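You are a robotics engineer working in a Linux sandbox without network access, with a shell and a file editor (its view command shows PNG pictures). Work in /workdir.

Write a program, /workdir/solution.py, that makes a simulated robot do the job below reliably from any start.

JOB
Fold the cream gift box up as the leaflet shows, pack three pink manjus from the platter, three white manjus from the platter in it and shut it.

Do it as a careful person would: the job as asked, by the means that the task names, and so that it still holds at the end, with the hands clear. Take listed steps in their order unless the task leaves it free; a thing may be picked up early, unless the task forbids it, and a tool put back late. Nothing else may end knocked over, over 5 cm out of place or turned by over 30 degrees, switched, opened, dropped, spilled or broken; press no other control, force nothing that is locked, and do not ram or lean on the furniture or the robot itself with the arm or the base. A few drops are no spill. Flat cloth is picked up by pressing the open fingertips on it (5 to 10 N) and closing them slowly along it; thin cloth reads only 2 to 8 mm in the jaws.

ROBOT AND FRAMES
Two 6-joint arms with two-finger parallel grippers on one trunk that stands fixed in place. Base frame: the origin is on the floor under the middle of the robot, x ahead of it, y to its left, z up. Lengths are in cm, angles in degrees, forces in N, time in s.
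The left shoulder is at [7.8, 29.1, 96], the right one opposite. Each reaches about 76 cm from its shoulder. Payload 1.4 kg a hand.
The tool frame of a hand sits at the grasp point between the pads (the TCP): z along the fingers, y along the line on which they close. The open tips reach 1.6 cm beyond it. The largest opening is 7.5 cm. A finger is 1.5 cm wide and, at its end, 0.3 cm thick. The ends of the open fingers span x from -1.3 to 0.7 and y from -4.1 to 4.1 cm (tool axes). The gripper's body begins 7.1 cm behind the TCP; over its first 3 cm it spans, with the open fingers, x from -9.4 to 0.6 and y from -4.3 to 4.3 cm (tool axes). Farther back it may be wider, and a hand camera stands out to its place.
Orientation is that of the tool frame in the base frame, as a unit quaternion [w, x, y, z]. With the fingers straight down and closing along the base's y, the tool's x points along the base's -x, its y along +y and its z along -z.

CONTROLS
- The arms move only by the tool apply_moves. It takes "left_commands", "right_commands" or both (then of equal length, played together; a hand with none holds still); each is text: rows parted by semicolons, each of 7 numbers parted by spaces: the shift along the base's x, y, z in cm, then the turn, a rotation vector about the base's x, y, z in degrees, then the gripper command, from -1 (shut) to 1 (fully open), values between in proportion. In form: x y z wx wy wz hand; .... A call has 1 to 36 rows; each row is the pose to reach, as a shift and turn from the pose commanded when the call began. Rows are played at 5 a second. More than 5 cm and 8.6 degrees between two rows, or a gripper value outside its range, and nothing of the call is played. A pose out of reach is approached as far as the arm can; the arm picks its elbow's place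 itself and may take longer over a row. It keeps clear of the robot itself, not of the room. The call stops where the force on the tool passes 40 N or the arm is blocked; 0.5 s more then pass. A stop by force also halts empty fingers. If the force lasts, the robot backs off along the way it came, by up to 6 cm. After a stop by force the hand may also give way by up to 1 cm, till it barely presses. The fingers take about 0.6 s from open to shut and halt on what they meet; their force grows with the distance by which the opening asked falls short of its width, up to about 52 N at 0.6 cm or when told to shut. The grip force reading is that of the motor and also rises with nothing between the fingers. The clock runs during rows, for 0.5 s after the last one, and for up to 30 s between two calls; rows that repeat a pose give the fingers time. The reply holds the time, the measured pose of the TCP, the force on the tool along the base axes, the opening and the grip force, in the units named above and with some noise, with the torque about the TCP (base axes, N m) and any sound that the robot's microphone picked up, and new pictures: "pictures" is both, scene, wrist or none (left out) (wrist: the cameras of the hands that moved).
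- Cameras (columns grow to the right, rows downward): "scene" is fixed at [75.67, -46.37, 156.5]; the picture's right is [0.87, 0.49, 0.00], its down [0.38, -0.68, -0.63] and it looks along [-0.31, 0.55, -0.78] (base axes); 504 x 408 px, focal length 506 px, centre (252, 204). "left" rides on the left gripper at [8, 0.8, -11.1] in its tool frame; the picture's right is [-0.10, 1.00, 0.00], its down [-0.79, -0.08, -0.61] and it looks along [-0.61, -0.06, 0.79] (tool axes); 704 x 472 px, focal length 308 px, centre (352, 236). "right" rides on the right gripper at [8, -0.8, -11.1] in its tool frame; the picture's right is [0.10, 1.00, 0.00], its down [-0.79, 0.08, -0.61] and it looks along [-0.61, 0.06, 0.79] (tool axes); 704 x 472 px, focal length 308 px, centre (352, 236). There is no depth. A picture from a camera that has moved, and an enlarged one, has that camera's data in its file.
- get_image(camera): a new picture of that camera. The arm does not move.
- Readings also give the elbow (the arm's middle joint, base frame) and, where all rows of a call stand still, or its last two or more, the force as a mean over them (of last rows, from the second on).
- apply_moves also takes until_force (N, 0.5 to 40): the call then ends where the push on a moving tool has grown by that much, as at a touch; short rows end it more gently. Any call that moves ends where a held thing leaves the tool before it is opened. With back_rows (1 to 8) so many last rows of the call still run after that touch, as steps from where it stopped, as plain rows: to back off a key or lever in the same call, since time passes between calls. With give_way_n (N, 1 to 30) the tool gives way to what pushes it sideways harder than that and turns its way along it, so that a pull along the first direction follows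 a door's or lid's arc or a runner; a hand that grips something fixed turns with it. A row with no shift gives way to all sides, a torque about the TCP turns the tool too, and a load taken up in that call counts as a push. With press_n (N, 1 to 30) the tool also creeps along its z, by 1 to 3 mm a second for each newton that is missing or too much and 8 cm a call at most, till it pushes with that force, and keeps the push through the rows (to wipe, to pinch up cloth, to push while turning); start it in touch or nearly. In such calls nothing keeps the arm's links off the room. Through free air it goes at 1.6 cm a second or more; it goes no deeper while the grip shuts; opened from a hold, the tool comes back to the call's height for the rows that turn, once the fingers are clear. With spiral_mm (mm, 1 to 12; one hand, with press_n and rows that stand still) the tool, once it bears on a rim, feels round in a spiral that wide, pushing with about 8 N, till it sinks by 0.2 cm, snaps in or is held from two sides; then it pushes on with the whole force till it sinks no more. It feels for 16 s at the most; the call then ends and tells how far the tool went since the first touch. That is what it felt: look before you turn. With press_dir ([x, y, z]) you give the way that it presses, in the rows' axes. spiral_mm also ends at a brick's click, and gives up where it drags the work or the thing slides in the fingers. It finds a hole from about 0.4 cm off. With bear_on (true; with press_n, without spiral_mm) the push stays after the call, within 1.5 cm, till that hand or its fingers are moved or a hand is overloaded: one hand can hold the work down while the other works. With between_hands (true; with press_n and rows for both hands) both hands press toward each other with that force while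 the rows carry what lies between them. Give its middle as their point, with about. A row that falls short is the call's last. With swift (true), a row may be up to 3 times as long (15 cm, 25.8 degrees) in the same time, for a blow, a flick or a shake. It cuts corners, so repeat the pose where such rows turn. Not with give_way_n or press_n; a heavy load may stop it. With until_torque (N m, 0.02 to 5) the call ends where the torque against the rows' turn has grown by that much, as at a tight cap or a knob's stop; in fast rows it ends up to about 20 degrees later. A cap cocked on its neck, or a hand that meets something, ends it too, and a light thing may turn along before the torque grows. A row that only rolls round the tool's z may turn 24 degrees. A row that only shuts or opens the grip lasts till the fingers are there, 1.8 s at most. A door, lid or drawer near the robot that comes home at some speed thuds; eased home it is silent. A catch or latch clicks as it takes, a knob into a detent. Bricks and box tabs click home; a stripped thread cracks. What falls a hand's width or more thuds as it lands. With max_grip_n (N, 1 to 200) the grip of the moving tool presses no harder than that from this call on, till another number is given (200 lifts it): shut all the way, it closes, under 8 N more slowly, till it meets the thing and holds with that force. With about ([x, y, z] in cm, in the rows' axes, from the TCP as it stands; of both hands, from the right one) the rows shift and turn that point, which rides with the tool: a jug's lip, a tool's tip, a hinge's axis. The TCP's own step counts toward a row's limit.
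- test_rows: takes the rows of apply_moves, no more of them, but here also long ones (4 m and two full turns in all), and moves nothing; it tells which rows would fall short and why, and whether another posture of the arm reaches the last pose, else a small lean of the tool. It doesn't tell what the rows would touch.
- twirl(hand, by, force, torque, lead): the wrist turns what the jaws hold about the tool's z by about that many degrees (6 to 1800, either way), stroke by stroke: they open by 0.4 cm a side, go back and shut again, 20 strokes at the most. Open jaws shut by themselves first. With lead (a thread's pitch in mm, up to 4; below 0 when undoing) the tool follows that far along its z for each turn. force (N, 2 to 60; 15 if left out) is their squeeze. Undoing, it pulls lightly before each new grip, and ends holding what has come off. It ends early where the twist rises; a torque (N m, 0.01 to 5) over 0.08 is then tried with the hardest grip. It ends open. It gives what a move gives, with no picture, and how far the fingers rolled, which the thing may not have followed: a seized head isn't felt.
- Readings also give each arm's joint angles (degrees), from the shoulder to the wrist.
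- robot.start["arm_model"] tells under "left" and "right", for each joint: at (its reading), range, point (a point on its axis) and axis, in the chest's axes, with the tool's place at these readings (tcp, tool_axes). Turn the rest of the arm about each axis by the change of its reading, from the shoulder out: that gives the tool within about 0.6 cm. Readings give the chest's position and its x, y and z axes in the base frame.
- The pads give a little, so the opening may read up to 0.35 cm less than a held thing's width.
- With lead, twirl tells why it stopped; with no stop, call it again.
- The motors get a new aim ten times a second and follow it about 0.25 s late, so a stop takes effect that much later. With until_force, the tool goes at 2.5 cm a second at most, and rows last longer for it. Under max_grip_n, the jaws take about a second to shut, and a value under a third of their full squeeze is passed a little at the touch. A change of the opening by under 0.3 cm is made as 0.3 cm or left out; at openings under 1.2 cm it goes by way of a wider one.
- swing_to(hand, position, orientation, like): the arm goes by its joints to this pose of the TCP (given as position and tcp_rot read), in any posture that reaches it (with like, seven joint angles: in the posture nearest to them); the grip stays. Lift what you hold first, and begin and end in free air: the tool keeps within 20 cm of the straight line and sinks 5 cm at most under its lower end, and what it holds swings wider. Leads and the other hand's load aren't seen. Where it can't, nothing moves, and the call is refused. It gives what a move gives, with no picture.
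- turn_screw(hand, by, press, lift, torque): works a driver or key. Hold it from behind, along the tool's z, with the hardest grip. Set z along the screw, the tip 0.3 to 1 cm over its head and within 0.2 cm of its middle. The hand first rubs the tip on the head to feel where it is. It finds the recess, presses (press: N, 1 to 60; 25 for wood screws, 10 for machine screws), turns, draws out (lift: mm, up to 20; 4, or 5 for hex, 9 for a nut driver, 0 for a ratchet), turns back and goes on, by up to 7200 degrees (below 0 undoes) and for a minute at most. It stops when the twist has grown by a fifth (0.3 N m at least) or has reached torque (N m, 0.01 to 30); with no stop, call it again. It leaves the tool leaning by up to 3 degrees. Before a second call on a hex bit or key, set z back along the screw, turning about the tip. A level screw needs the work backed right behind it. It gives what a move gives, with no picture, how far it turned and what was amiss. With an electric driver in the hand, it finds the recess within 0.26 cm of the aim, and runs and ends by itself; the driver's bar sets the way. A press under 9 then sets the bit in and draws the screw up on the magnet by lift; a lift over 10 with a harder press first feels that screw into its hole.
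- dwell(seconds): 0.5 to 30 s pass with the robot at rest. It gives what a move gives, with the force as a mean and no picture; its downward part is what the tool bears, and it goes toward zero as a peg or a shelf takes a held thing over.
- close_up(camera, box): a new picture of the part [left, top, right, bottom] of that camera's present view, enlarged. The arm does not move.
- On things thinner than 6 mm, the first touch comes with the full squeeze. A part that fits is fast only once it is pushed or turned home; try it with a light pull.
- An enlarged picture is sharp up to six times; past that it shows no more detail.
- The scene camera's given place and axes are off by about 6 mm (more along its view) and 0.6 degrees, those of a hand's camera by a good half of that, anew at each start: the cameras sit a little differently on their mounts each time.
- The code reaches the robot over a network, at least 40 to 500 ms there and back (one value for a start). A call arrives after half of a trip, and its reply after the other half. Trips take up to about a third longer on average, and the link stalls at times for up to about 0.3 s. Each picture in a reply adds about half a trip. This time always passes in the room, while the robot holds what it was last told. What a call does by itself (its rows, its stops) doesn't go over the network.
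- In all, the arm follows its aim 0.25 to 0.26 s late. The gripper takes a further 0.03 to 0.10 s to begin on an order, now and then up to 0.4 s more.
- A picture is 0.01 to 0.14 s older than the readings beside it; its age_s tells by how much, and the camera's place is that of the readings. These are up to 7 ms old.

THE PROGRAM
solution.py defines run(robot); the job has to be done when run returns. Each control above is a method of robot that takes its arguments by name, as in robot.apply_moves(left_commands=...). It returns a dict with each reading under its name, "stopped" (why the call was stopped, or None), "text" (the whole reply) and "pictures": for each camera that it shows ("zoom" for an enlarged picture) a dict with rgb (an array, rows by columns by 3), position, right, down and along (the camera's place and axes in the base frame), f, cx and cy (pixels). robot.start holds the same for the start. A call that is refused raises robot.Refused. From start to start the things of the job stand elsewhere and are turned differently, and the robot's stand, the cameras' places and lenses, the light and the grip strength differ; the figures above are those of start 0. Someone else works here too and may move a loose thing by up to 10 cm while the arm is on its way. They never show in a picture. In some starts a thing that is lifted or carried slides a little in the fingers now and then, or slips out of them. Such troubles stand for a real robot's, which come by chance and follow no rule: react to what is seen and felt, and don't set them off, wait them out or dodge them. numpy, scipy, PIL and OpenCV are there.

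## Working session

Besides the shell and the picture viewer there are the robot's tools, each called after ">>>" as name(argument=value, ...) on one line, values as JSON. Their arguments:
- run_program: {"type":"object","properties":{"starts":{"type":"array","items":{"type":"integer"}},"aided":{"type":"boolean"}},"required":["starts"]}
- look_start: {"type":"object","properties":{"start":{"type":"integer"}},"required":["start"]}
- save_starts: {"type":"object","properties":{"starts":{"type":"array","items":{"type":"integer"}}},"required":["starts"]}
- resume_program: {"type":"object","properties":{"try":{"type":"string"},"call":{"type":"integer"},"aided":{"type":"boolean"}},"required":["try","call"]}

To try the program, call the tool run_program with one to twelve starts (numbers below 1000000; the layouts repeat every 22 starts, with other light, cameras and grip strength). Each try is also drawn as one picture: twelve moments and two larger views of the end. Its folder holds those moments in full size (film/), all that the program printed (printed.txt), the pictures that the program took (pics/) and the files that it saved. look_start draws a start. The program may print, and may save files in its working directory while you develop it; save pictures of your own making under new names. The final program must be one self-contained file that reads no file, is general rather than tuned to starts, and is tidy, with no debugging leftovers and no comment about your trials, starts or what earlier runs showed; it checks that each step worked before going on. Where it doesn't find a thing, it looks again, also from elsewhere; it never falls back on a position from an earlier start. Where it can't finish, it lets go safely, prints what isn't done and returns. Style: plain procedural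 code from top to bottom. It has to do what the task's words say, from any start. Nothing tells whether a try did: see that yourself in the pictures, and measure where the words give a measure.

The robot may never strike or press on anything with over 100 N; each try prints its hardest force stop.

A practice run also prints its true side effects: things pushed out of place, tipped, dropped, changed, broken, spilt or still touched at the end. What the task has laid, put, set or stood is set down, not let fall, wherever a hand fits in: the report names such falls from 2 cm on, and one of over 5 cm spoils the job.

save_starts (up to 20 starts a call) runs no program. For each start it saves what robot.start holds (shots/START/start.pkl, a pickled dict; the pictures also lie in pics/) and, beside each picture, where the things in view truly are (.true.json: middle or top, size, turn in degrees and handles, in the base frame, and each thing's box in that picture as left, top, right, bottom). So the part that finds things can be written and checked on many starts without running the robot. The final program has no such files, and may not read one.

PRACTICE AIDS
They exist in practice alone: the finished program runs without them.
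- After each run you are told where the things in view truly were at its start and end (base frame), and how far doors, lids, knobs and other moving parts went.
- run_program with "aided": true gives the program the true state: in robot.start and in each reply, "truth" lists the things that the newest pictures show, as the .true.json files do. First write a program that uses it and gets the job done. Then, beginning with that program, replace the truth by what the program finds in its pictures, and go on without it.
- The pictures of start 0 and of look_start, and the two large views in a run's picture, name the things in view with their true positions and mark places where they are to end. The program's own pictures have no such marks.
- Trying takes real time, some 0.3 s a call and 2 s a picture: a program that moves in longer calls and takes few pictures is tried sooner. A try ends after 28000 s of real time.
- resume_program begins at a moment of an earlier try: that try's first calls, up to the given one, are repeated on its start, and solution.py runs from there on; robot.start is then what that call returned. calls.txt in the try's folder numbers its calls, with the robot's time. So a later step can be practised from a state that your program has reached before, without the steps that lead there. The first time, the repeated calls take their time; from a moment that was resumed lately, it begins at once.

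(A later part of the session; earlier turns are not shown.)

```bash
cd /workdir/dev; cat core.py body.py model.py boxfk.py
```

```text
import re
from functools import lru_cache
from itertools import product

import numpy as np
import cv2
from scipy.ndimage import map_coordinates
from scipy.optimize import least_squares
from scipy.spatial.distance import cdist
from scipy.spatial.transform import Rotation

HANDS = ('left', 'right')
OTHER = {'left': 'right', 'right': 'left'}
SIDE = {'left': 1, 'right': -1}
TABLE = 72.0
JOINTS = [0, 1, 3, 4, 5, 6]
CHEST = np.array([0.0, 0.0, 96.0])
LAG = np.array([0.33, 0.8, 0.45, 0.35, 0.45, 0.3])
GIVE = np.degrees(1 / np.array([80.0, 80.0, 80.0, 10.0, 10.0, 10.0]))
MASSES = np.triu(np.ones((6, 6)))[:, 1:] * [0.137, 0.098, 0.044, 0.039, 0.088]
MASS_PLACES = (np.eye(6)[1:] + np.eye(6)[[2, 3, 3, 4, 5]]) / 2
TIP = np.array([0.0, 0.0, 1.6])
UP = np.array([0.0, 0.0, 1.0])
SKEW = np.cross(np.eye(3), np.eye(3)[:, None]).reshape(3, 9)
S = {}


class Trouble(Exception):
    """A step that could not be done."""


# ---------------------------------------------------------------- geometry

def unit(v):
    v = np.array(v, float)
    return v / np.sqrt(dot(v, v))[..., None]


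def dot(a, b):
    return (a * b).sum(-1)


def cross(a, b):
    return apply(skew(a), b)


def skew(v):
    return (v @ SKEW).reshape(*v.shape[:-1], 3, 3)


def apply(R, v):
    return (R @ np.asarray(v, float)[..., None])[..., 0]


def turn(v):
    """Rotation matrices of rotation vectors in degrees."""
    v = np.radians(v)
    K, a = skew(v), np.sqrt(dot(v, v) + 1e-16)[..., None, None]
    return np.eye(3) + np.sin(a) / a * K + 2 * (np.sin(a / 2) / a) ** 2 * K @ K


def rotvec(R):
    v = np.array([R[2, 1] - R[1, 2], R[0, 2] - R[2, 0], R[1, 0] - R[0, 1]]) / 2
    sine, cosine = np.sqrt(v @ v), (R[0, 0] + R[1, 1] + R[2, 2] - 1) / 2
    if cosine < -0.9:
        return np.degrees(Rotation.from_matrix(R).as_rotvec())
    return np.degrees(v * np.arctan2(sine, cosine) / max(sine, 1e-15))


def frame(z, x):
    """Tool axes from the fingers' direction and a hint for its x axis."""
    z = unit(z)
    x = unit(x - z * dot(z, x)[..., None])
    return np.stack([x, cross(z, x), z + 0 * x], -1)


# ---------------------------------------------------------------- arm model

def chain(h, q):
    """Nominal TCP, tool axes, joint points and joint axes at one or many sets of angles."""
    m = S['arm'][h]
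    R = turn(m['axis'] * (q - m['at'])[..., None])
    for j in range(1, 6):
        R[..., j, :, :] = R[..., j - 1, :, :] @ R[..., j, :, :]
    links = apply(R, np.diff(m['point'], axis=0, append=[m['tcp']]))
    ends = CHEST + m['point'][0] + np.cumsum(links, -2)
    return ends[..., 5, :], R[..., 5, :, :] @ m['axes'], ends - links, apply(R, m['axis'])


def gravity_torques(O, P, A):
    centres = MASS_PLACES @ P
    centres[..., 4, :] += 4 * O[..., 2]
    return cross(A, MASSES @ centres - MASSES.sum(1)[:, None] * P)[..., 2] * -1


def true_chain(h, q, cal=None):
    """As chain, with the joint offsets, the sag and the mounting found by calibration."""
    c = S['cal'][h] if cal is None else cal
    T, O, P, A = chain(h, q + c[0:6] + c[6:12] * gravity_torques(*chain(h, q)[1:]))
    R, pivot = turn(c[12:15]), np.array([40.0, 15.0, 72.0])
    shift = pivot + c[15:18] - R @ pivot
    return (T + O @ c[18:21]) @ R.T + shift, R @ O, P @ R.T + shift, A @ R.T


def solve(h, p, R, q, model=true_chain, rounds=40):
    """Joint angles for a TCP pose, and how far they fall short of it."""
    lo, hi = S['arm'][h]['range']
    for _ in range(rounds):
        T, O, P, A = model(h, q)
        e = np.r_[p - T, 20 * np.radians(rotvec(R @ O.T))]
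        if np.abs(e).max() < 0.005:
            break
        J = np.r_[cross(A, T - P).T, 20 * A.T]
        d = np.degrees(np.linalg.solve(J.T @ J + 0.3 * np.eye(6), J.T @ e))
        q = np.clip(q + d * min(1, 25 / np.abs(d).max()), lo + 1.5, hi - 1.5)
    return q, np.abs(e).max()


def reading(h):
    r = S['reply']
    w, x, y, z = r[h + '_tcp_rot']
    return np.array(r[h + '_position'], float), Rotation.from_quat([x, y, z, w]).as_matrix()


def joints(h):
    """Measured joint angles, with the play of the first joint taken off."""
    q = np.array(S['reply'][h + '_joint angles'])[JOINTS]
    q[0] -= 0.16 * np.tanh((S['sent'][h][0] - q[0]) / 0.1)
    return q


def pose(h):
    """Where the middle between the fingertips truly is, and the tool's axes."""
    T, O = true_chain(h, joints(h))[:2]
    return T + O @ TIP, O


# ---------------------------------------------------------------- motion

def begin(robot):
    S.update(robot=robot, reply=robot.start, arm={}, cal={}, sent={}, command={}, aim={}, grip={}, lag={}, push={}, mount={}, things={}, angle={})
    for h in HANDS:
        m = robot.start['arm_model'][h]
        part = {k: np.array(m[k], float)[JOINTS] for k in ('at', 'point', 'axis', 'range')}
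        S['arm'][h] = dict(at=part['at'], point=part['point'], axis=unit(part['axis']),
                           range=part['range'].T, tcp=np.array(m['tcp']),
                           axes=Rotation.from_matrix(np.array(m['tool_axes']).T).as_matrix())
        S['cal'][h] = CAL_MEAN.copy()
        S['grip'][h] = 7.5
        restart(h)


def restart(h):
    """Take the measured pose as the commanded one, as the robot does at a stop."""
    S['sent'][h] = np.array(S['reply'][h + '_joint angles'])[JOINTS]
    S['command'][h] = chain(h, S['sent'][h])[:2]
    S['aim'][h] = S['sent'][h].copy()
    S['lag'][h], S['push'][h] = np.zeros(6), np.zeros(3)


def call(name, **arguments):
    reply = getattr(S['robot'], name)(**arguments)
    if 'left_position' in reply:
        S['reply'] = reply
    return reply


def aim(h):
    """The fingertip pose that the hand was last sent to."""
    T, O = true_chain(h, S['aim'][h])[:2]
    return T + O @ TIP, O


def way(p=None, R=None, gap=None, push=None, **angle):
    """A waypoint: fingertip place, tool axes, opening and a force to exert. None keeps the last."""
    return dict(p=None if p is None else np.array(p, float), R=R, gap=gap, push=push, angle=angle)


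def plan(paths, speed=3.0, spin=6.0):
    """Rows of joint angles, opening and force that lead through the waypoints of each hand."""
    rows = {h: [] for h in paths}
    last = {h: (*aim(h), S['grip'][h], S['push'][h], S['aim'][h]) for h in paths}
    for i in range(max(len(v) for v in paths.values())):
        goal, n = {}, 1
        for h, path in paths.items():
            w = path[i] if i < len(path) else way()
            goal[h] = [old if w[k] is None else w[k] for k, old in zip(('p', 'R', 'gap', 'push'), last[h])]
            n = max(n, np.linalg.norm(goal[h][0] - last[h][0]) / speed,
                    np.linalg.norm(rotvec(goal[h][1] @ last[h][1].T)) / spin,
                    np.linalg.norm(np.subtract(goal[h][3], last[h][3])) / 2.0)
        n = int(np.ceil(n - 1e-3))
        for h in paths:
            p0, R0, gap0, push0, q = last[h]
            p1, R1, gap1, push1 = goal[h]
            for f in np.arange(1, n + 1) / n:
                R = turn(f * rotvec(R1 @ R0.T)) @ R0
                q, short = solve(h, p0 + f * (p1 - p0) - R @ TIP, R, q)
                if short > 0.3:
                    raise Trouble('the %s hand cannot reach %s' % (h, np.round(p1, 1)))
                rows[h].append((q, gap0 + f * (gap1 - gap0), push0 + f * (np.array(push1) - push0)))
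            last[h] = (p1, R1, gap1, np.array(push1, float), q)
    return rows


def led(h, q, push):
    """The joint angles to ask for so that the soft joints exert a force at q."""
    T, O, P, A = chain(h, q)
    lo, hi = S['arm'][h]['range']
    torque = apply(cross(A, (T + O @ TIP)[..., None, :] - P), push) / 100
    return np.clip(q + torque * (GIVE + S['cal'][h][6:12]), lo + 1.1, hi - 1.1)


def play(rows, hold=0, **options):
    """Send planned rows, leading each joint by its friction and by the force it is to exert."""
    rows = {h: r + r[-1:] * hold for h, r in rows.items()}
    for first in range(0, len(next(iter(rows.values()))), 36):
        commands, states = {}, {}
        for h in rows:
            lines, (p0, R0), states[h] = [], S['command'][h], []
            for q, gap, push in rows[h][first:first + 36]:
                S['lag'][h] = np.clip(S['lag'][h] + 4 * (q - S['aim'][h]), -LAG, LAG)
                S['sent'][h], S['aim'][h], S['grip'][h], S['push'][h] = led(h, q, push) + S['lag'][h], q, gap, push
                S['command'][h] = p, R = chain(h, S['sent'][h])[:2]
                states[h].append({k: S[k][h] for k in ('sent', 'aim', 'grip', 'push', 'command')})
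                lines.append(' '.join('%.3f' % v for v in (*(p - p0), *rotvec(R @ R0.T), np.clip(gap / 3.75 - 1, -1, 1))))
            commands[h + '_commands'] = '; '.join(lines)
        reply = call('apply_moves', pictures='none', **commands, **options)
        short = re.search(r'out of reach[^:]*: rows? (\d+)', reply['text'])
        for h in rows:
            if reply['stopped']:
                restart(h)
            elif short:
                for k, value in states[h][int(short.group(1)) - 1].items():
                    S[k][h] = value
        if reply['stopped'] or short:
            raise Trouble('the move ended early: %s' % (reply['stopped'] or 'out of reach'))


def move(speed=3.0, spin=6.0, hold=0, options=None, **paths):
    play(plan({h: w if isinstance(w, list) else [w] for h, w in paths.items()}, speed, spin), hold, **(options or {}))


# ---------------------------------------------------------------- calibration
# joint offsets, sag per N m, base turn and shift, tool shift, camera turn and shift
CAL_MEAN = np.r_[np.zeros(6), 0, 0.05, 0.03, 0.52, 0.6, 0, 0, -0.9, 0, 0, 0, 0.3, np.zeros(9)]
CAL_SPREAD = np.r_[1, 1, 1, 1.5, 1.5, 4, 1e-3, 0.02, 0.04, 0.1, 0.3, 1e-3, [0.6] * 3, [0.8] * 3, [0.1] * 3, [0.35] * 3, [0.35] * 3]


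def camera_pose(h, q, cal=None):
    c = S['cal'][h] if cal is None else cal
    T, O = true_chain(h, q, c)[:2]
    R, t = S['mount'][h]
    return O @ turn(c[21:24]) @ R, T + O @ (t + c[24:27])

# ---------------------------------------------------------------- the hand as balls (x, [y,] z, radius in tool axes)
FINGER = np.array([(0.45, 1.45, 0.11), (-0.4, 1.45, 0.11), (0.3, 0, 0.25), (-1.7, 0, 0.25), (0.25, -1.3, 0.37),
                   (-1.3, -1.3, 0.37), (-2.8, -1.3, 0.37), (0, -3, 0.7), (-2, -3, 0.7), (-3.9, -3, 0.7),
                   (-0.5, -5.9, 1.2), (-2.5, -5.5, 1.2), (-4.5, -5.1, 1.2), (-6.5, -5.7, 1.1), (-8.5, -6.2, 1.0)])
HAND = np.array([(x, s * r, z, r) for s in (1, -1) for x, z, r in FINGER]
                + [(x, y, -8.2, 1.3) for x in (-0.5, -3, -5.7, -8.3) for y in (-3.2, -1.1, 1.1, 3.2)]
                + [(-4.4, 0, z, 3.0) for z in (-11, -14, -17, -20)] + [(-7.8, 0, -10.3, 1.4)]
                + [(x, y, -8.2, 1.0) for x in (-1.5, -7.3) for y in (-4.7, 4.7)]
                + [(x, 0, -12.3, 0.8) for x in (0, 2, 4, 6)] + [(8.7, 0, -12.2, 1.9)])
ON_FINGER = np.arange(len(HAND) + 6) < 2 * len(FINGER)
SLIDE = np.outer(np.sign(HAND[:, 1]) * (1 * ON_FINGER[:-6] - (np.abs(HAND[:, 1]) > 4.5)), [0, 0.5, 0])
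MARGIN = np.r_[np.where(HAND[:, 2] < -10.5, 1.0, 1.8), [1.0] * 6]
RADII = np.r_[HAND[:, 3], 3.8, 4.0, 4.5, 4.5, 5, 5]
BULK = [10, 14, 25, 29, 30, 33, 42, 45, 47, 49, 56, 59, 60, 61, 63]


def balls(h, q, gap, model=true_chain):
    """Centres of the balls that make up the hand and the forearm."""
    T, O, P, _ = model(h, q)
    local = HAND[:, :3] + np.asarray(gap)[..., None, None] * SLIDE
    wrist, z = P[..., 4, :], O[..., 2]
    motor = wrist + 2 * unit(cross(z, cross(wrist - P[..., 5, :], z)))
    forearm = P[..., 3:4, :] + np.linspace(0, 1, 5)[:, None] * (P[..., 2:3, :] - P[..., 3:4, :])
    return np.concatenate([T[..., None, :] + local @ O.swapaxes(-1, -2), motor[..., None, :], forearm], -2)


def box_distance(points, half):
    d = np.maximum(np.abs(points) - half, 0)
    return np.sqrt(dot(d, d))
import numpy as np
# name: (parent, hinge point, hinge axis, outline) in flat blank coordinates
def mirror(P): return [(-x,y) for x,y in P][::-1]
EAR=[(10.45,7.35),(15.0,7.35),(15.0,11.25),(14.0,13.2),(10.45,13.2)]
WING=[(9.75,13.35),(10.55,13.65),(11.75,14.55),(13.05,16.3),(13.95,18.15),(13.95,24.75),(9.75,26.35)]
PANELS={
 'base':(None,None,None,[(-10.15,-7.65),(10.15,-7.65),(10.15,7.65),(-10.15,7.65)]),
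 'rs':('base',(10.15,0),(0,-1),[(10.15,-7.35),(15.2,-7.35),(15.2,7.35),(10.15,7.35)]),
 'ls':('base',(-10.15,0),(0,1),mirror([(10.15,-7.35),(15.2,-7.35),(15.2,7.35),(10.15,7.35)])),
 'rbe':('rs',(0,7.33),(1,0),EAR),
 'lbe':('ls',(0,7.33),(1,0),mirror(EAR)),
 'rfe':('rs',(0,-7.33),(-1,0),[(x,-y) for x,y in EAR][::-1]),
 'lfe':('ls',(0,-7.33),(-1,0),[(-x,-y) for x,y in EAR]),
 'fw':('base',(0,-7.65),(-1,0),[(-10.25,-12.75),(10.25,-12.75),(10.25,-7.65),(-10.25,-7.65)]),
 'wt':('fw',(0,-12.75),(-1,0),[(-9.85,-13.44),(9.85,-13.44),(9.85,-12.75),(-9.85,-12.75)]),
 'iw':('wt',(0,-13.44),(-1,0),[(-9.55,-18.22),(-7.2,-18.22),(-7.2,-18.52),(-3.95,-18.52),(-3.95,-18.22),(3.95,-18.22),(3.95,-18.52),(7.2,-18.52),(7.2,-18.22),(9.55,-18.22),(9.85,-13.44),(-9.85,-13.44)]),
 'bw':('base',(0,7.65),(1,0),[(-10.15,7.65),(10.15,7.65),(10.15,12.78),(-10.15,12.78)]),
 'l':('bw',(0,12.78),(1,0),[(-9.75,12.78),(9.75,12.78),(9.75,27.1),(-9.75,27.1)]),
 'rlw':('l',(9.75,0),(0,-1),WING),
 'llw':('l',(-9.75,0),(0,1),mirror(WING)),
 'lf':('l',(0,27.1),(1,0),[(-9.2,27.1),(9.2,27.1),(8.05,31.35),(-8.05,31.35)]),
}
SLOTS=[[(3.75,-7.15),(7.4,-7.15),(7.4,-6.69),(3.75,-6.69)],[(-3.75,-7.15),(-7.4,-7.15),(-7.4,-6.69),(-3.75,-6.69)]]

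# ---------------------------------------------------------------- the box
MIDDLES = {name: np.r_[(np.min(v[3], 0) + np.max(v[3], 0)) / 2, 0.15] for name, v in PANELS.items()}
HALVES = np.array([np.r_[np.ptp(v[3], axis=0) / 2, 0.15] for v in PANELS.values()])


def panel_poses(angle):
    """For each panel, the turn and shift that take its flat place to its folded one (box frame)."""
    poses = {}
    for name, (parent, point, axis, _) in PANELS.items():
        R, t = poses.get(parent, (np.eye(3), np.zeros(3)))
        if parent:
            hinge, Rh = np.array([*point, 0.15]), turn(np.array([*axis, 0.0]) * angle.get(name, 0.0))
            R, t = R @ Rh, t + R @ (hinge - Rh @ hinge)
        poses[name] = R, t
    return poses


def on_panel(name, x, y, **changes):
    """A point in the middle of the card and the panel's axes, in the base frame."""
    R, t = panel_poses({**S['angle'], **changes})[name]
    o, B = S['box']
    return o + B @ (R @ [x, y, 0.15] + t), B @ R


def touching(R, edge, normal, outward, depth):
    """Fingertip place at which the shut fingers, reaching over a panel's edge by depth, touch its face; and where they do."""
    tips = np.array([(x, y, 0) for x in (0.6, -0.55) for y in (0.22, -0.22)]) @ R.T
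    rays = np.array([(x, y, -1) for x in (0, -0.9) for y in (0.175, -0.175)]) @ R.T
    sunk = -depth - (tips @ outward).min()
    length = np.clip(-(tips @ outward + sunk) / np.maximum(rays @ outward, 1e-3), 0, 4)
    corners = np.r_[tips, tips + length[:, None] * rays]
    first = corners[np.argmax(corners @ normal)]
    p = edge + sunk * outward - (0.15 + first @ normal) * normal
    return p, p + first
```

```bash
cd /workdir/dev; cat room.py; cat devlib.py cal0.py vis0.py
```

```text
# ---------------------------------------------------------------- finding room
BAR = np.array([(4, 0, 83.9), (12, 42, 2.4)])
WHY = [0]


def radial(h, p):
    return unit((p - [6, SIDE[h] * 30, 0]) * [1, 1, 0])


def tool(h, p, pitch, side=0, roll=0):
    """Tool axes pitched away from the shoulder, leant sideways and rolled."""
    r = radial(h, p)
    return turn(side * r) @ turn(-pitch * cross(UP, r)) @ frame(-UP, -r) @ turn(np.multiply.outer(roll, UP))


def posture(h, p, R, spare=5.0):
    """Rough joint angles for fingertip poses, or None where one of them is out of reach."""
    wrist, z = p + R @ [-4.4, 0, -18.3], R[..., 2]
    r = radial(h, wrist)
    across = cross(UP, r)
    link = unit(z - across * dot(z, across)[..., None])
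    d = wrist - 7.4 * link - [6, SIDE[h] * 30, 96] - 2 * r
    cosine = (dot(d, d) - 26.4 ** 2 - 25.2 ** 2) / (2 * 26.4 * 25.2)
    if np.abs(cosine).max() > 0.985:
        return None
    bend = np.arccos(cosine)
    shoulder = np.arctan2(dot(d, r), d[..., 2]) - np.arctan2(25.2 * np.sin(bend), 26.4 + 25.2 * cosine)
    pitch = np.arctan2(dot(link, r), link[..., 2]) % (2 * np.pi)
    axis = cross(link, across)
    q = np.stack([-SIDE[h] * np.arctan2(r[..., 1], r[..., 0]), shoulder, bend + 0.24, pitch - shoulder - bend - 0.24,
                  np.arccos(-SIDE[h] * dot(z, across)),
                  -SIDE[h] * np.arctan2(dot(R[..., 1], axis), -dot(R[..., 0], axis))], -1)
    q = np.degrees(q) - S['cal'][h][:6]
    lo, hi = S['arm'][h]['range']
    return q if np.all(q > lo + spare) and np.all(q < hi - spare) else None


@lru_cache(maxsize=512)
def slabs(angles):
    """Axes and middles of the panels in the box frame."""
    poses = panel_poses(dict(angles))
    return np.array([R for R, _ in poses.values()]), np.array([t + R @ MIDDLES[k] for k, (R, t) in poses.items()])


def clearance(h, q, gap, angles=({},), touch=(), push=None):
    """The room that the arm has to the robot, the table and the things on it at each posture; and its balls."""
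    true, asked = balls(h, q, gap), balls(h, q if push is None else led(h, q, push), gap, chain)
    free = {False: -RADII, True: 99 * ON_FINGER - RADII}
    room = {'robot': np.minimum(box_distance(asked - BAR[0], BAR[1]) - MARGIN, box_distance(true - BAR[0], BAR[1]) - 0.5) - RADII,
            'post': (box_distance(asked - [6, SIDE[h] * 30, 91], [1.5, 1.5, 5]) - 5.2 - RADII)[:, :-2],
            'table': true[..., 2] - TABLE + free['table' in touch]}
    for name, (centre, axes, half) in S['things'].items():
        room[name] = box_distance((true - centre) @ axes, half) + free[name in touch]
    room = {name: r.min(-1) for name, r in room.items()}
    if 'box' in S:
        o, B = S['box']
        R, t = map(np.array, zip(*[slabs(tuple({**S['angle'], **angle}.items())) for angle in angles]))
        away = box_distance((((true - o) @ B)[:, None] - t[:, :, None]) @ R, HALVES[:, None]) - RADII
        flat = (R[..., 2, 2] > 0.99) & (t[..., 2] < 0.5) & ('table' in touch)
        away += 99 * (flat | [name in touch for name in PANELS])[..., None] * ON_FINGER
        room.update(zip(PANELS, away.min(-1).T))
    WHY[0] = min((r.min(), k) for k, r in room.items())
    return np.min(list(room.values()), 0), np.array([true, asked])


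def apart(a, b, some=slice(None)):
    """The room between two arms, for each posture of the second."""
    a, b, r = a[:, :, some], b[:, :, some], RADII[some]
    gaps = [(cdist(b[i].reshape(-1, 3), a[i].reshape(-1, 3)) - np.tile(r, a.shape[1])).min(1) for i in (0, 1)]
    return (np.minimum(*gaps).reshape(-1, len(r)) - r).min(1) - 0.7


def rate(h, path, touch):
    """The least room along a path, and the balls that the arm fills on it."""
    q = posture(h, np.array([w['p'] for w in path]), np.array([w['R'] for w in path]))
    if q is None:
        return -99.0, None
    push = np.array([np.zeros(3) if w['push'] is None else w['push'] for w in path])
    room, filled = clearance(h, q, [w['gap'] for w in path], [w['angle'] for w in path], touch, push)
    return room.min(), filled


def ranked(options, enough=1.5, keep=200):
    """Options (cost, hand, path, what may be touched) that have room, best first by room less cost."""
    found = []
    for cost, h, path, touch in sorted(options, key=lambda o: o[0]):
        room, filled = rate(h, path, touch)
        if room > -0.3:
            found.append(dict(cost=cost, hand=h, path=path, room=min(room, enough), balls=filled, why=WHY[0]))
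        if len(found) >= keep:
            break
    return sorted(found, key=lambda o: o['cost'] - o['room'])


def choose(options, what):
    found = ranked(options)
    if not found:
        raise Trouble('no room to ' + what)
    debug(what, found[0])
    return found[0]


def choose_pair(options, helpers, what, extra=lambda a, b: 0.0):
    """The best working path together with a place for the other hand."""
    best, support = (-99.0,), {}
    for a in ranked(options):
        h = OTHER[a['hand']]
        if h not in support:
            support[h] = ranked(helpers(h), keep=600)
        if a['room'] - a['cost'] <= best[0] or not support[h]:
            continue
        bounds = apart(a['balls'][:, ::-3], np.stack([b['balls'][:, -2] for b in support[h]], 1), BULK)
        for b, bound in zip(support[h], bounds):
            room, cost = min(a['room'], b['room']), a['cost'] + b['cost']
            if bound > -0.3 and min(room, bound) - cost > best[0] and min(room, bound) - cost - extra(a, b) > best[0]:
                room = min(room, apart(a['balls'], b['balls'][:, -3:]).min())
                if room > -0.3:
                    best = max(best, (room - cost - extra(a, b), a, b), key=lambda o: o[0])
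    if len(best) == 1:
        raise Trouble('no room to ' + what)
    debug(what, *best[1:])
    return best[1:]


def joint_rows(h, stops, gap):
    """Rows that lead through the given joint angles."""
    rows = []
    for a, b in zip(stops, stops[1:]):
        marks = [chain(h, a + f * (b - a)) for f in np.linspace(0, 1, 5)]
        steps = max(max(np.linalg.norm(u[0] - v[0]) / 3.0, np.linalg.norm(rotvec(u[1] @ v[1].T)) / 6.0)
                    for u, v in zip(marks, marks[1:]))
        n = max(1, int(np.ceil(4 * steps)))
        rows += [(a + f * (b - a), gap, np.zeros(3)) for f in np.arange(1, n + 1) / n]
    return rows


def exact(h, p, R):
    q = posture(h, p, R, spare=2.0)
    if q is not None:
        q, short = solve(h, p - R @ TIP, R, q)
        if short < 0.1:
            return q
    return None


def travel(h, p, R, gap=None):
    """Bring a hand through free air to a fingertip pose."""
    gap = S['grip'][h] if gap is None else gap
    start, goal, k = S['aim'][h], exact(h, p, R), OTHER[h]
    if goal is None:
        raise Trouble('the %s hand cannot reach %s' % (h, np.round(p, 1)))
    other = clearance(k, S['aim'][k][None], S['grip'][k], push=S['push'][k])[1]

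    def raised(point, axes, height):
        rise = max(0.0, TABLE + height - point[2])
        found = (exact(h, point + rise * UP - back * rise * radial(h, point), axes) for back in (0.0, 0.5, 1.0))
        return [q for q in found if q is not None][:1]

    best = -99.0, None
    for via, height in product(([], [exact(h, *parked(h))]), (0, 8, 12, 17, 23)):
        rows = joint_rows(h, [start] + raised(*aim(h), height) + via + raised(p, R, height) + [goal], gap)
        room, filled = clearance(h, np.array([start] + [row[0] for row in rows]), gap)
        room, steps = np.minimum(room, apart(other, filled)), 0.4 * np.arange(len(room))
        score = (room - np.minimum(2.0, np.minimum(room[0] + steps, room[-1] + steps[::-1]))).min()
        best = max(best, (score, rows), key=lambda o: o[0])
        if score > -0.2:
            break
    if best[0] < -0.2: print('   travel score', h, round(best[0], 1))
    play({h: best[1]})


def parked(h):
    p = np.array([28.0, 48.0 if h == 'left' else -32.0, 88.0])
    return p, tool(h, p, 15)


def park(*hands):
    for h in hands:
        travel(h, *parked(h))

# ======== dev helpers
import pickle, os
from PIL import Image
np.set_printoptions(precision=2, suppress=True, linewidth=200)
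D={'n':0,'T':{},'log':[]}
_call=call
def note(r):
    t=r.get('truth')
    if t:
        for x in t:
            k=x['name'].replace('cream gift box','').strip() or 'box'
            if 'now' in x: k=''.join(w[0] for w in k.split())
            D['T'][k]=dict(x,n=D['n'])
        D['manju']=[x for x in t if 'manju' in x['name']]
def call(name,**k):
    r=_call(name,**k); D['n']+=1; note(r)
    if name not in ('close_up','get_image'):
        for l in r['text'].split('\n'):
            if l and not l.startswith(('clock','left_','right_','chest','left joints allow','right joints allow','stops so far')): print('   #',D['n'],l[:260])
        D['log'].append(({h:S['sent'][h].copy() for h in HANDS},{a:b for a,b in r.items() if a not in('pictures','text','truth')}))
    D['meas']={h:np.array(S['reply'][h+'_joint angles'])[JOINTS] for h in HANDS}; D['name']=name
    try: pickle.dump(({a:b for a,b in S.items() if a not in('robot','reply')},{a:b for a,b in D.items() if a!='log'}),open('state_%d.pkl'%D['n'],'wb'))
    except Exception as e: print('pickle',e)
    return r
def resume(robot,run,n):
    D['shown']={}
    import glob
    a,b=pickle.load(open(glob.glob('/workdir/runs/%s*/'%run)[0]+'state_%d.pkl'%n,'rb')); S.update(a); D.update(b); S['robot']=robot; S['reply']=robot.start; note(robot.start); S.setdefault('angle',{}); S.setdefault('things',{}); [m.update(axis=np.array(m['axis'])) for m in S['arm'].values()]; S.setdefault('push',{h:np.zeros(3) for h in HANDS})
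def tbox():
    b=D['T']['box']; return np.array([b['centre'][0],b['centre'][1],72.0]),turn([0,0,b['yaw']])
def angles():
    return ' '.join(f"{k}={v['now']:.0f}" for k,v in D['T'].items() if 'now' in v and v['n']==D['n'] and abs(v['now']-D.setdefault('shown',{}).get(k,0))>0.9 and not D['shown'].update({k:v['now']}))
def show(tag='',hands=HANDS):
    r=S['reply']; o,B=S.get('box') or tbox(); s=f"[{D['n']}] {tag}"
    for h in hands:
        p,R=pose(h); a,Ra=aim(h)
        s+=f" {h[0].upper()} {B.T@(p-o)} e{(B.T@(p-a)).round(2)} r{np.linalg.norm(rotvec(R@Ra.T)):.0f} F{(B.T@r[h+'_contact_force']).round(0)} g{r[h+'_finger_gap']:.2f}"
    b=D['T'].get('box')
    print(s.replace('  ',' ').replace('[ ','['),angles(),(f"box{(B.T@(np.array(b['centre'])-o)).round(1)} {b['yaw']:.0f} t{b['tilt']}" if b and b['n']==D['n'] else ''))
def debug(what,*os):
    B=S['box'][1]; o=S['box'][0]
    print(' >',what,*[f"{a['hand'][0]} c{a['cost']:.1f} {a['why'][1]}{a['why'][0]:.1f} p{(B.T@(a['path'][0]['p']-o)).round(0)} z{(B.T@a['path'][0]['R'][:,2]).round(1)} x{(B.T@a['path'][0]['R'][:,0]).round(1)}".replace('  ',' ') for a in os],f"apart {apart(os[0]['balls'],os[1]['balls']).min():.1f}" if len(os)>1 else '') if VERBOSE else 0
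VERBOSE=True

def solve_any(h,p,R):
    return solve(h,p-R@TIP,R,S['arm'][h]['at'].copy(),rounds=80)
def dev_calibrate():
    o,B=tbox(); S['box']=(o,B); top=o+[0,0,0.3]
    move(left=way([31,aim('left')[0][1]+4,93],tool('left',[31,20,0],15)),right=way(*parked('right')))
    for h in HANDS:
        V=[];M=[]
        for pitch,side,roll,dx,dy in ((10,0,0,0,0),(30,20,45,-4,0),(45,0,0,3,3),(30,-20,-45,0,-3),(20,10,-10,5,0)):
            tg=o+B@[dx,dy-(4 if h=='right' else 0),0]; R=tool(h,tg,pitch,side,roll); p=tg+[0,0,10]
            d=R@unit([-0.35,0,0.93]); cam=R@[8,0,-12.7]; p=tg+d*(10+cam[2])/d[2]-cam
            while solve_any(h,p+3*radial(h,p),R)[1]>0.1: p=p-radial(h,p)
            move(hold=1,**{h:way(p,R)}); pic=call('get_image',camera=h)['pictures'][h]
            Rc,tc=given(pic); T,O=chain(h,np.array(S['reply'][h+'_joint angles'])[JOINTS])[:2]; M.append(np.r_[rotvec(O.T@Rc),O.T@(tc-T)])
            Rc,tc,e,ok=fit(pic,B.T@Rc,B.T@(tc-top),ranges=(40,30,20,20,12,8,5,3,3))
            if (np.abs(e)<1).mean()>0.7: V.append((joints(h),pic,B@Rc,top+B@tc))
        m=np.mean(M,0); S['mount'][h]=(turn(m[:3]),m[3:]); f,tp=calibrate(h,V)
        print(h,len(V),f[31:].reshape(-1,6).std(0),f[27:31],S['cal'][h])
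        move(**{h:way(*parked(h))})
    call('get_image',camera='scene')
def W(x,y,z): o,B=S['box']; return o+B@[x,y,z]
def V(x,y,z): return S['box'][1]@np.array([x,y,z],float)
def zoom(p,w=50):
    c=S['scene']; u=project(c,*given(c),p); hh=w*408/504
    return call('close_up',camera='scene',box=[int(u[0]-w),int(u[1]-hh),int(u[0]+w),int(u[1]+hh)])
def cs(a): return np.cos(np.radians(a)),np.sin(np.radians(a))
def wzoom(h,w=70):
    pic=S['scene']; R,t=S['mount'][h]; u=project(dict(f=308.4,cx=352,cy=236),R,t,np.array([0.,0,1.6])); hh=w*472/704
    return call('close_up',camera=h,box=[int(u[0]-w),int(u[1]-hh),int(u[0]+w),int(u[1]+hh)])

# ---------------------------------------------------------------- seeing (first version)
def project(pic, R, t, P):
    d = (P - t) @ R
    z = np.maximum(d[..., 2:], 1)
    return pic['f'] * d[..., :2] / z + [pic['cx'], pic['cy']]

def given(pic):
    return Rotation.from_matrix(np.c_[pic['right'], pic['down'], pic['along']]).as_matrix(), np.array(pic['position'], float)

def fingertip_pixel(red, guess):
    x0, y0 = int(guess[0]) - 25, int(guess[1]) - 25
    g = cv2.GaussianBlur(red.astype(np.float32), (0, 0), 0.7)[y0:y0 + 60, x0:x0 + 50]
    lo, hi = np.percentile(g[45:], 15), np.median(g[:8])
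    dark = np.clip((hi - g) / (hi - lo), 0, 1)
    _, labels = cv2.connectedComponents(cv2.morphologyEx((dark > 0.5).astype(np.uint8), cv2.MORPH_OPEN, np.ones((3, 3))))
    ys, xs = np.nonzero(labels == np.bincount(labels[-1][labels[-1] > 0]).argmax())
    top = ys.min()
    column = xs[ys <= top + 2].mean()
    profile = map_coordinates(dark, [np.arange(top - 3, top + 3), np.full(6, column)], order=1)
    return np.array([x0 + column + 0.5, y0 + top + 3 - np.clip(profile / profile[-1], 0, 1).sum()])

FINGERTIPS = np.array([[0.58, -3.96, 1.58], [0.58, 3.96, 1.58]])

def calibrate(h, views):
    """views: (joint angles, picture, camera axes, camera place)"""
    pic = views[0][1]
    R, t = S['mount'][h]
    red = np.max([v[1]['rgb'][..., 0] for v in views], 0)
    seen = np.array([fingertip_pixel(red, u) for u in project(pic, R, t, FINGERTIPS)])
    def residuals(x):
        c = CAL_MEAN + x * CAL_SPREAD
        out = [x, (project(pic, turn(c[21:24]) @ R, t + c[24:27], FINGERTIPS) - seen).ravel() / 0.5]
        for q, _, Rc, tc in views:
            Rm, tm = camera_pose(h, q, c)
            lever = 22 * Rc[:, 2]
            out += [rotvec(Rm @ Rc.T) / 0.15, (tm + Rm @ Rc.T @ lever - tc - lever) / 0.05]
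        return np.concatenate(out)
    fit = least_squares(residuals, (S['cal'][h] - CAL_MEAN) / CAL_SPREAD, loss='soft_l1', f_scale=2.5, max_nfev=15)
    S['cal'][h] = CAL_MEAN + fit.x * CAL_SPREAD
    return fit.fun, seen - project(pic, R, t, FINGERTIPS)
```

```bash
cd /workdir/dev; cat f3.py; cat e9.py
```

```text
# ---------------------------------------------------------------- folding
def sync():
    if globals().get('DRY'): return
    call('get_image',camera='scene'); S['box']=tbox()
    for k,v in D['T'].items():
        if 'now' in v: S['angle'][k]=v['now']
    print('   sync',S['box'][0][:2],D['T']['box']['yaw'],{k:round(v) for k,v in S['angle'].items() if abs(v)>0.5})

def dev_things():
    m=np.array([x['centre'] for x in D['manju']]); c=m.mean(0); T=turn([0,0,-45])
    S['things']={'platter':(np.array([c[0],c[1],73.8]),T,np.array([7,11,1.8])),
                 'leaflet':(np.array([c[0],c[1],86.0])+T@[-24.5,46,0],T,np.array([21,11,14.0]))}

def leaning(z, camera):
    """Tool axes from directions in the box frame."""
    return frame(V(*z), V(*camera))


def holds(spots, path, force=16.0):
    """Ways for a hand to press the base down at one of the spots while the path is played."""
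    strongest = max((w['push'] * [1, 1, 0] for w in path if w['push'] is not None), key=np.linalg.norm)
    moments = [dict(w, push=-force * UP) for w in path[::-max(1, len(path) // 4)]] + [way(push=-force * UP - 0.7 * strongest)]

    def helpers(h):
        options = []
        for x, y, extra in spots:
            p = W(x, y, 0.3)
            for pitch in (-15, 0, 15, 25, 35, 45):
                for side in (-30, -15, 0, 15, 30):
                    for roll in (-90, -45, 0, 45, 90):
                        R = tool(h, p, pitch, side, roll)
                        cost = extra + abs(pitch) / 60 + abs(side) / 40 + abs(roll) / 300
                        path = [dict(w, p=p, R=R, gap=0.0) for w in moments] + [way(p - 2.5 * R[:, 2], R, 0.0)]
                        options.append((cost, h, path, ('table',)))
        return options
    return helpers


def press(b):
    h, w = b['hand'], b['path'][0]
    travel(h, w['p'] - 2.5 * w['R'][:, 2], w['R'], 0.0)
    move(speed=0.7, **{h: [way(w['p'] + 0.4 * UP), way(w['p'], push=w['push'])]})


def release(h):
    p, R = aim(h)
    move(speed=1.0, **{h: [way(push=np.zeros(3)), way(p - 2.5 * R[:, 2])]})


def work(a, b, path, speed=1.0, hold=0):
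    """Play a path while the other hand presses and takes up most of the sideways force."""
    load = b['path'][0]['push']
    counter = [way(push=None if w['push'] is None else load - 0.7 * w['push'] * [1, 1, 0]) for w in path]
    return move(speed=speed, hold=hold, **{a['hand']: path, b['hand']: counter})


def edge_path(name, sx, y, R, stage, squeeze):
    """Waypoints that raise a side: first by the pad's grip on its edge, then from below it and over."""
    gap, out, axis = 6.5, V(sx, 0, 0), V(0, -sx, 0)
    hinge, pad = W(sx * 10.15, y, 0.15), np.array([0, np.sign(R[:, 1] @ out) * gap / 2, 0])
    lean = (4, 12)[stage]

    def at(point, tilt, push, a):
        Ra = turn(tilt * axis) @ R
        return way(point - Ra @ pad, Ra, gap, push, **{name: a})

    edge = hinge + 5.05 * out - 0.15 * UP
    path = [at(edge + 1.2 * out + 2.5 * UP, -lean, np.zeros(3), 0), at(edge + 1.1 * out + 0.5 * UP, -lean, np.zeros(3), 0),
            at(edge + 0.9 * out, -lean, -2.5 * UP, 0), at(edge, -lean, -2.5 * UP - squeeze * out, 0)]
    for a in ((5, 10, 15, 20, 25, 30), range(15, 145, 8))[stage]:
        c, s = cs(a)
        r, t = c * out + s * UP, c * UP - s * out
        if stage == 0:
            path.append(at(hinge + 5.05 * r - 0.15 * t, 0.8 * min(a, 20) - lean, np.interp(a, [0, 20], [2.5, 4]) * t - squeeze * r, a))
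        else:
            deep = np.interp(a, [15, 80, 143], [0.8, 1.3, 1.1])
            point = hinge + 5.05 * r + 0.15 * out - deep * UP if a < 90 else hinge + (5.05 - deep) * r - 0.15 * t
            push = np.interp(a, [15, 100, 143], [3, 4.5, 6.5]) * t - np.interp(a, [15, 60], [squeeze, 0]) * r
            path.append(at(point, np.interp(a, [40, 90], [-lean, -4]), push, a))
    return path


def fold_side(name, hands):
    sx = 1 if name == 'rs' else -1
    options = []
    for h in hands:
        for y in (-6, -4, -2, 0, 2, 4, 6):
            for camera in (-1, 1):
                for tilt in (0, -0.1, 0.1):
                    R = leaning((0, tilt, -1), (0, camera, 0))
                    path = edge_path(name, sx, y, R, 0, 11.0) + edge_path(name, sx, y, R, 1, 5.0)
                    options.append((abs(y) / 12 + abs(tilt) * 20 + (SIDE[h] == sx), h, path, ('table', name, name[0] + 'fe', name[0] + 'be')))
    spots = [(-sx * x, y, (8 - x) / 20 * 0) for x in (3, 6) for y in (-5, -2.5, 0, 2.5, 5)]
    a, b = choose_pair(options, holds(spots, path), 'fold the ' + name,
                       lambda a, b: abs((a['path'][3]['p'] - b['path'][0]['p']) @ V(0, 1, 0)) / 4)
    h, first, second = a['hand'], a['path'][:10], a['path'][10:]
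    press(b)
    travel(h, first[0]['p'], first[0]['R'], first[0]['gap'])
    work(a, b, first[1:4], 0.6); show('in', [h])
    work(a, b, first[4:], 1.5); show('lift', [h])
    work(a, b, [way(first[-1]['p'] + V(sx, 0, 0), push=np.zeros(3)), second[0]]); show('off', [h])
    work(a, b, second[1:4], 0.6); show('under', [h])
    work(a, b, second[4:10], 1.0); show('55', [h])
    work(a, b, second[10:], 1.0, 1); show('over', [h])
    work(a, b, [dict(w, push=np.zeros(3)) for w in second[-2:9:-2]] + [way(second[10]['p'] + V(0.5 * sx, 0, 3))]); show('back', [h])
    S['angle'][name] = 80
    release(b['hand'])
    park(h, b['hand'])


def carry(centre, yaw):
    o, B = S['box']
    o2, B2 = np.array([*centre, TABLE]), turn([0, 0, yaw])
    options = []
    for h in HANDS:
        for name, sx in (('ls', -1), ('rs', 1)):
            if S['angle'].get(name, 0) > 45:
                for y in (-4, 0, 3, 5.5):
                    for camera in (-1, 1):
                        for lean in (0.0, 0.15, 0.3):
                            R = leaning((-sx * lean, 0, -1), (0, camera, 0))
                            p = on_panel(name, sx * 13.2, y)[0]
                            options.append((abs(y - 3) / 10 + (0.3 - lean) * 2, h, [way(p - 4 * R[:, 2], R, 4.0), way(p, R, 4.0)], (name,)))
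    for a in ranked(options):
        h, (above, grip) = a['hand'], a['path']
        goal = way(o2 + B2 @ B.T @ (grip['p'] - o) + 0.2 * UP, B2 @ B.T @ grip['R'], 4.0)
        S['box'] = o2, B2
        fits = rate(h, [goal, dict(goal, p=goal['p'] - 4 * goal['R'][:, 2])], ('ls', 'rs'))
        S['box'] = o, B
        if fits[0] > 0.3:
            break
    else:
        raise Trouble('no room to move the box')
    debug('carry', a)
    travel(h, above['p'], above['R'], 4.0)
    move(speed=1.0, hold=3, **{h: [grip, way(gap=0.0)]}); show('grip', [h])
    move(speed=1.0, spin=3, hold=1, **{h: dict(goal, gap=0.0)})
    S['box'] = o2, B2; show('moved', [h])
    move(speed=1.0, **{h: [way(gap=3.0), way(), way(), way(goal['p'] - 4 * goal['R'][:, 2])]})
    park(h)


def fold_ear(name, last, depth=2.7, force=1.3):
    sx, sy, wall = (1 if name[0] == 'r' else -1), (1 if name[1] == 'b' else -1), name[0] + 's'
    now, first = S['angle'][wall], S['angle'].get(name, 0)
    angles = [first - 22] + list(np.linspace(first, last, 11))
    leans = np.interp(angles, [first, first + 30, 95, 150], [now, min(90, now + 8), min(90, now + 8), now])
    states = [{name: a, wall: s} for a, s in zip(angles, leans)]
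    radii = np.interp(angles, [30, 90], [4.9, 4.3])
    places = [on_panel(name, sx * 15.0, sy * (7.33 + r), **state) for r, state in zip(radii, states)]
    options = []
    for h in HANDS:
        for pitch, side, roll, follow in product(range(-20, 31, 10), range(-24, 25, 12), range(-100, 101, 25), (0, 0.5, 1)):
            rolls = roll - sx * sy * follow * (np.clip(angles, first, 999) - (first + last) / 2)
            R, path, levers = tool(h, places[6][0], pitch, side), [], []
            if np.abs(rolls).max() > 115 or any(posture(h, places[i][0], R @ turn([0, 0, rolls[i]])) is None for i in (0, 6)):
                continue
            for i, (state, (edge, P)) in enumerate(zip(states, places)):
                Ri = R @ turn([0, 0, rolls[i]])
                p, contact = touching(Ri, edge, P[:, 2], sx * P[:, 0], depth)
                p[2] = max(p[2], TABLE + 1.1)
                path.append(way(p, Ri, 0.0, force * np.clip(i / 4, 0, 1) * P[:, 2], **state))
                levers.append((edge - p) @ P[:, 2] + 1.5 * max(0, sy * P[:, 1] @ Ri[:, 0]) * (i < 5))
            slant = np.degrees(np.arccos(-R[:, 2] @ places[6][1][:, 0] * sx))
            cost = slant / 40 + 2 * max(levers[1:5]) + 0.8 * max(levers[5:]) + follow / 4 + (SIDE[h] == sx) / 4
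            options.append((cost, h, [dict(path[0], p=path[0]['p'] + 3.5 * UP)] + path, (name, wall, 'table')))
    a, b = choose_pair(options, holds([(-sx * x, -sy * y, max(0, abs(y) - 5) / 15) for x in (0, 5.5) for y in (-10.5, -4.5, 0, 4.5, 10.5)], options[0][2], 10), 'fold the ' + name)
    h, path = a['hand'], a['path']
    press(b)
    travel(h, path[0]['p'], path[0]['R'], 0.0)
    work(a, b, path[1:8]); show('half', [h])
    work(a, b, path[8:], hold=1); show('over', [h])
    rest = 0.587 * (last - 12.7)
    back = [dict(w, push=np.zeros(3)) for w in path[:0:-1] if w['angle'][name] > rest - 25]
    work(a, b, back + [way(back[-1]['p'] + 3.5 * UP)]); show('back', [h])
    S['angle'][name] = rest
    release(b['hand'])
    park(h, b['hand'])


def finger(R, toward, point, gap, push, **angle):
    """A waypoint that puts the tip of one finger, the one that lies in the direction given, at a point."""
    return way(point - np.sign(R[:, 1] @ toward) * gap / 2 * R[:, 1], R, gap, push, **angle)


def raise_front():
    out, options = V(0, -1, 0), []
    for h in HANDS:
        for x in (-2.5, 0, 2.5):
            for camera in (-1, 1):
                for tilt in (0, -0.1, 0.1):
                    R = leaning((tilt, 0.07, -1), (camera, 0, 0))
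                    edge = W(x, -18.22, 0)
                    path = [finger(R, out, edge + d * out + z * UP, 6.5, push) for d, z, push in
                            ((1.2, 2.5, np.zeros(3)), (1.1, 0.5, np.zeros(3)), (0.9, 0, -2.5 * UP), (0, 0, -4 * UP - 10 * out), (0, 0, -10 * out))]
                    for a in (0.7, 1.4, 2.2, 3, 5, 8, 12, 18, 25, 33, 42, 52, 63, 75, 86):
                        state = dict(fw=a, wt=min(0.45 * a, 8), iw=min(0.45 * a, 8))
                        edge, P = on_panel('iw', x, -18.22, **state)
                        deep = np.interp(a, [18, 50], [0, 1.5])
                        point = edge - 0.15 * P[:, 2] - deep * UP
                        path.append(finger(R, out, point, 6.5, np.interp(a, [0, 3, 25], [0, 1, 0]) * UP - np.interp(a, [3, 12, 25, 50], [10, 6.5, 4.5, 3]) * out, **state))
                    options.append((abs(x) / 12 + abs(tilt) * 20, h, path, ('table', 'iw', 'wt', 'fw')))
    a, b = choose_pair(options, holds([(x, y, max(0, y) / 5) for x in (-6, -3, 0, 3, 6) for y in (-1, 1.5, 4)], path), 'raise the front')
    h, path = a['hand'], a['path']
    press(b)
    travel(h, path[0]['p'], path[0]['R'], path[0]['gap'])
    work(a, b, path[1:4], 0.6); show('in', [h])
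    work(a, b, path[4:10], 0.4); show('5', [h])
    work(a, b, path[10:14], 0.8); show('25', [h])
    work(a, b, path[14:], 1.0); show('up', [h])
    back = [dict(w, push=np.zeros(3)) for w in path[:13:-1]]
    work(a, b, back + [way(back[-1]['p'] + out + 4 * UP)]); show('back', [h])
    S['angle']['fw'] = 45
    release(b['hand'])
    park(h, b['hand'])


def roll_front(reach=3.4):
    inward, options = V(0, 1, 0), []
    now = S['angle']['fw']
    states = [(now - 10, 0), (now, 0), ((now + 92) / 2, 5), (92, 8), (94, 17), (94, 27), (93, 37), (92, 46), (90, 55), (90, 64), (90, 73), (90, 82), (90, 90)]
    for h in HANDS:
        for x in (-2.5, 0, 2.5):
            for camera in (-1, 1):
                for tilt in (0, -0.15, 0.15):
                    R, path = leaning((tilt, 0, -1), (camera, 0, 0)), []
                    for fw, bend in states:
                        state = dict(fw=fw, wt=bend, iw=bend)
                        point, P = on_panel('iw', x, -13.44 - reach, **state)
                        point = point - 0.15 * P[:, 2]
                        if fw + 2 * bend < 100:
                            point = on_panel('iw', x, -18.22, **state)[0] - 0.6 * inward - 1.5 * UP
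                        elif bend < 45:
                            point = point - 0.22 * inward
                        behind = (point - W(0, -7.8, 0)) @ inward
                        gap = np.clip(behind + np.interp(bend, [46, 64], [0.8, 0]), 0, 7.5)
                        push = np.interp(bend, [0, 8, 20], [0, 3, 6.5]) * P[:, 2]
                        path.append(finger(R, inward, point, gap, push * ([1, 1, 1] if bend < 45 else [0, 0, 1]), **state))
                    options.append((abs(x) / 12 + abs(tilt) * 5, h, path, ('iw', 'wt', 'fw', 'rfe', 'lfe')))
    a, b = choose_pair(options, holds([(x, y, max(0, y - 2) / 5) for x in (-6, -3, 0, 3, 6) for y in (1.5, 3.5, 5.5)], path), 'roll the front')
    h, path = a['hand'], a['path']
    press(b)
    travel(h, path[0]['p'] + 3 * UP, path[0]['R'], 0.0)
    work(a, b, path[:4]); show('92', [h])
    for i in range(4, len(path)):
        work(a, b, path[i:i + 1], 0.6); show(str(states[i]), [h]); zoom(W(0, -6, 3), 70) if i % 2 == 0 else 0
    move(hold=4, options=dict(max_grip_n=25), **{h: way(gap=0.0)}); show('squeeze', [h])
    move(speed=0.7, **{h: [way(gap=3.0), way(), way(), way(aim(h)[0] + 6 * UP)]}); show('off', [h])
    S['angle'].update(fw=90, wt=90, iw=90, rs=90, ls=90, rfe=90, lfe=90)
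    release(b['hand'])
    park(h, b['hand'])
def run(robot):
    resume(robot,'030',59); dev_things(); sync()
    if globals().get('DRY'): S['angle'].update(ls=70,rs=70)
    carry((41.5,13),-45); sync()
    for e,l in (('lfe',155),('rfe',155),('lbe',160),('rbe',160)):
        fold_ear(e,l); sync()
    if min(S['angle']['lfe'],S['angle']['rfe'])>50:
        raise_front(); sync()
        if S['angle']['fw']>20: roll_front(); sync()
```

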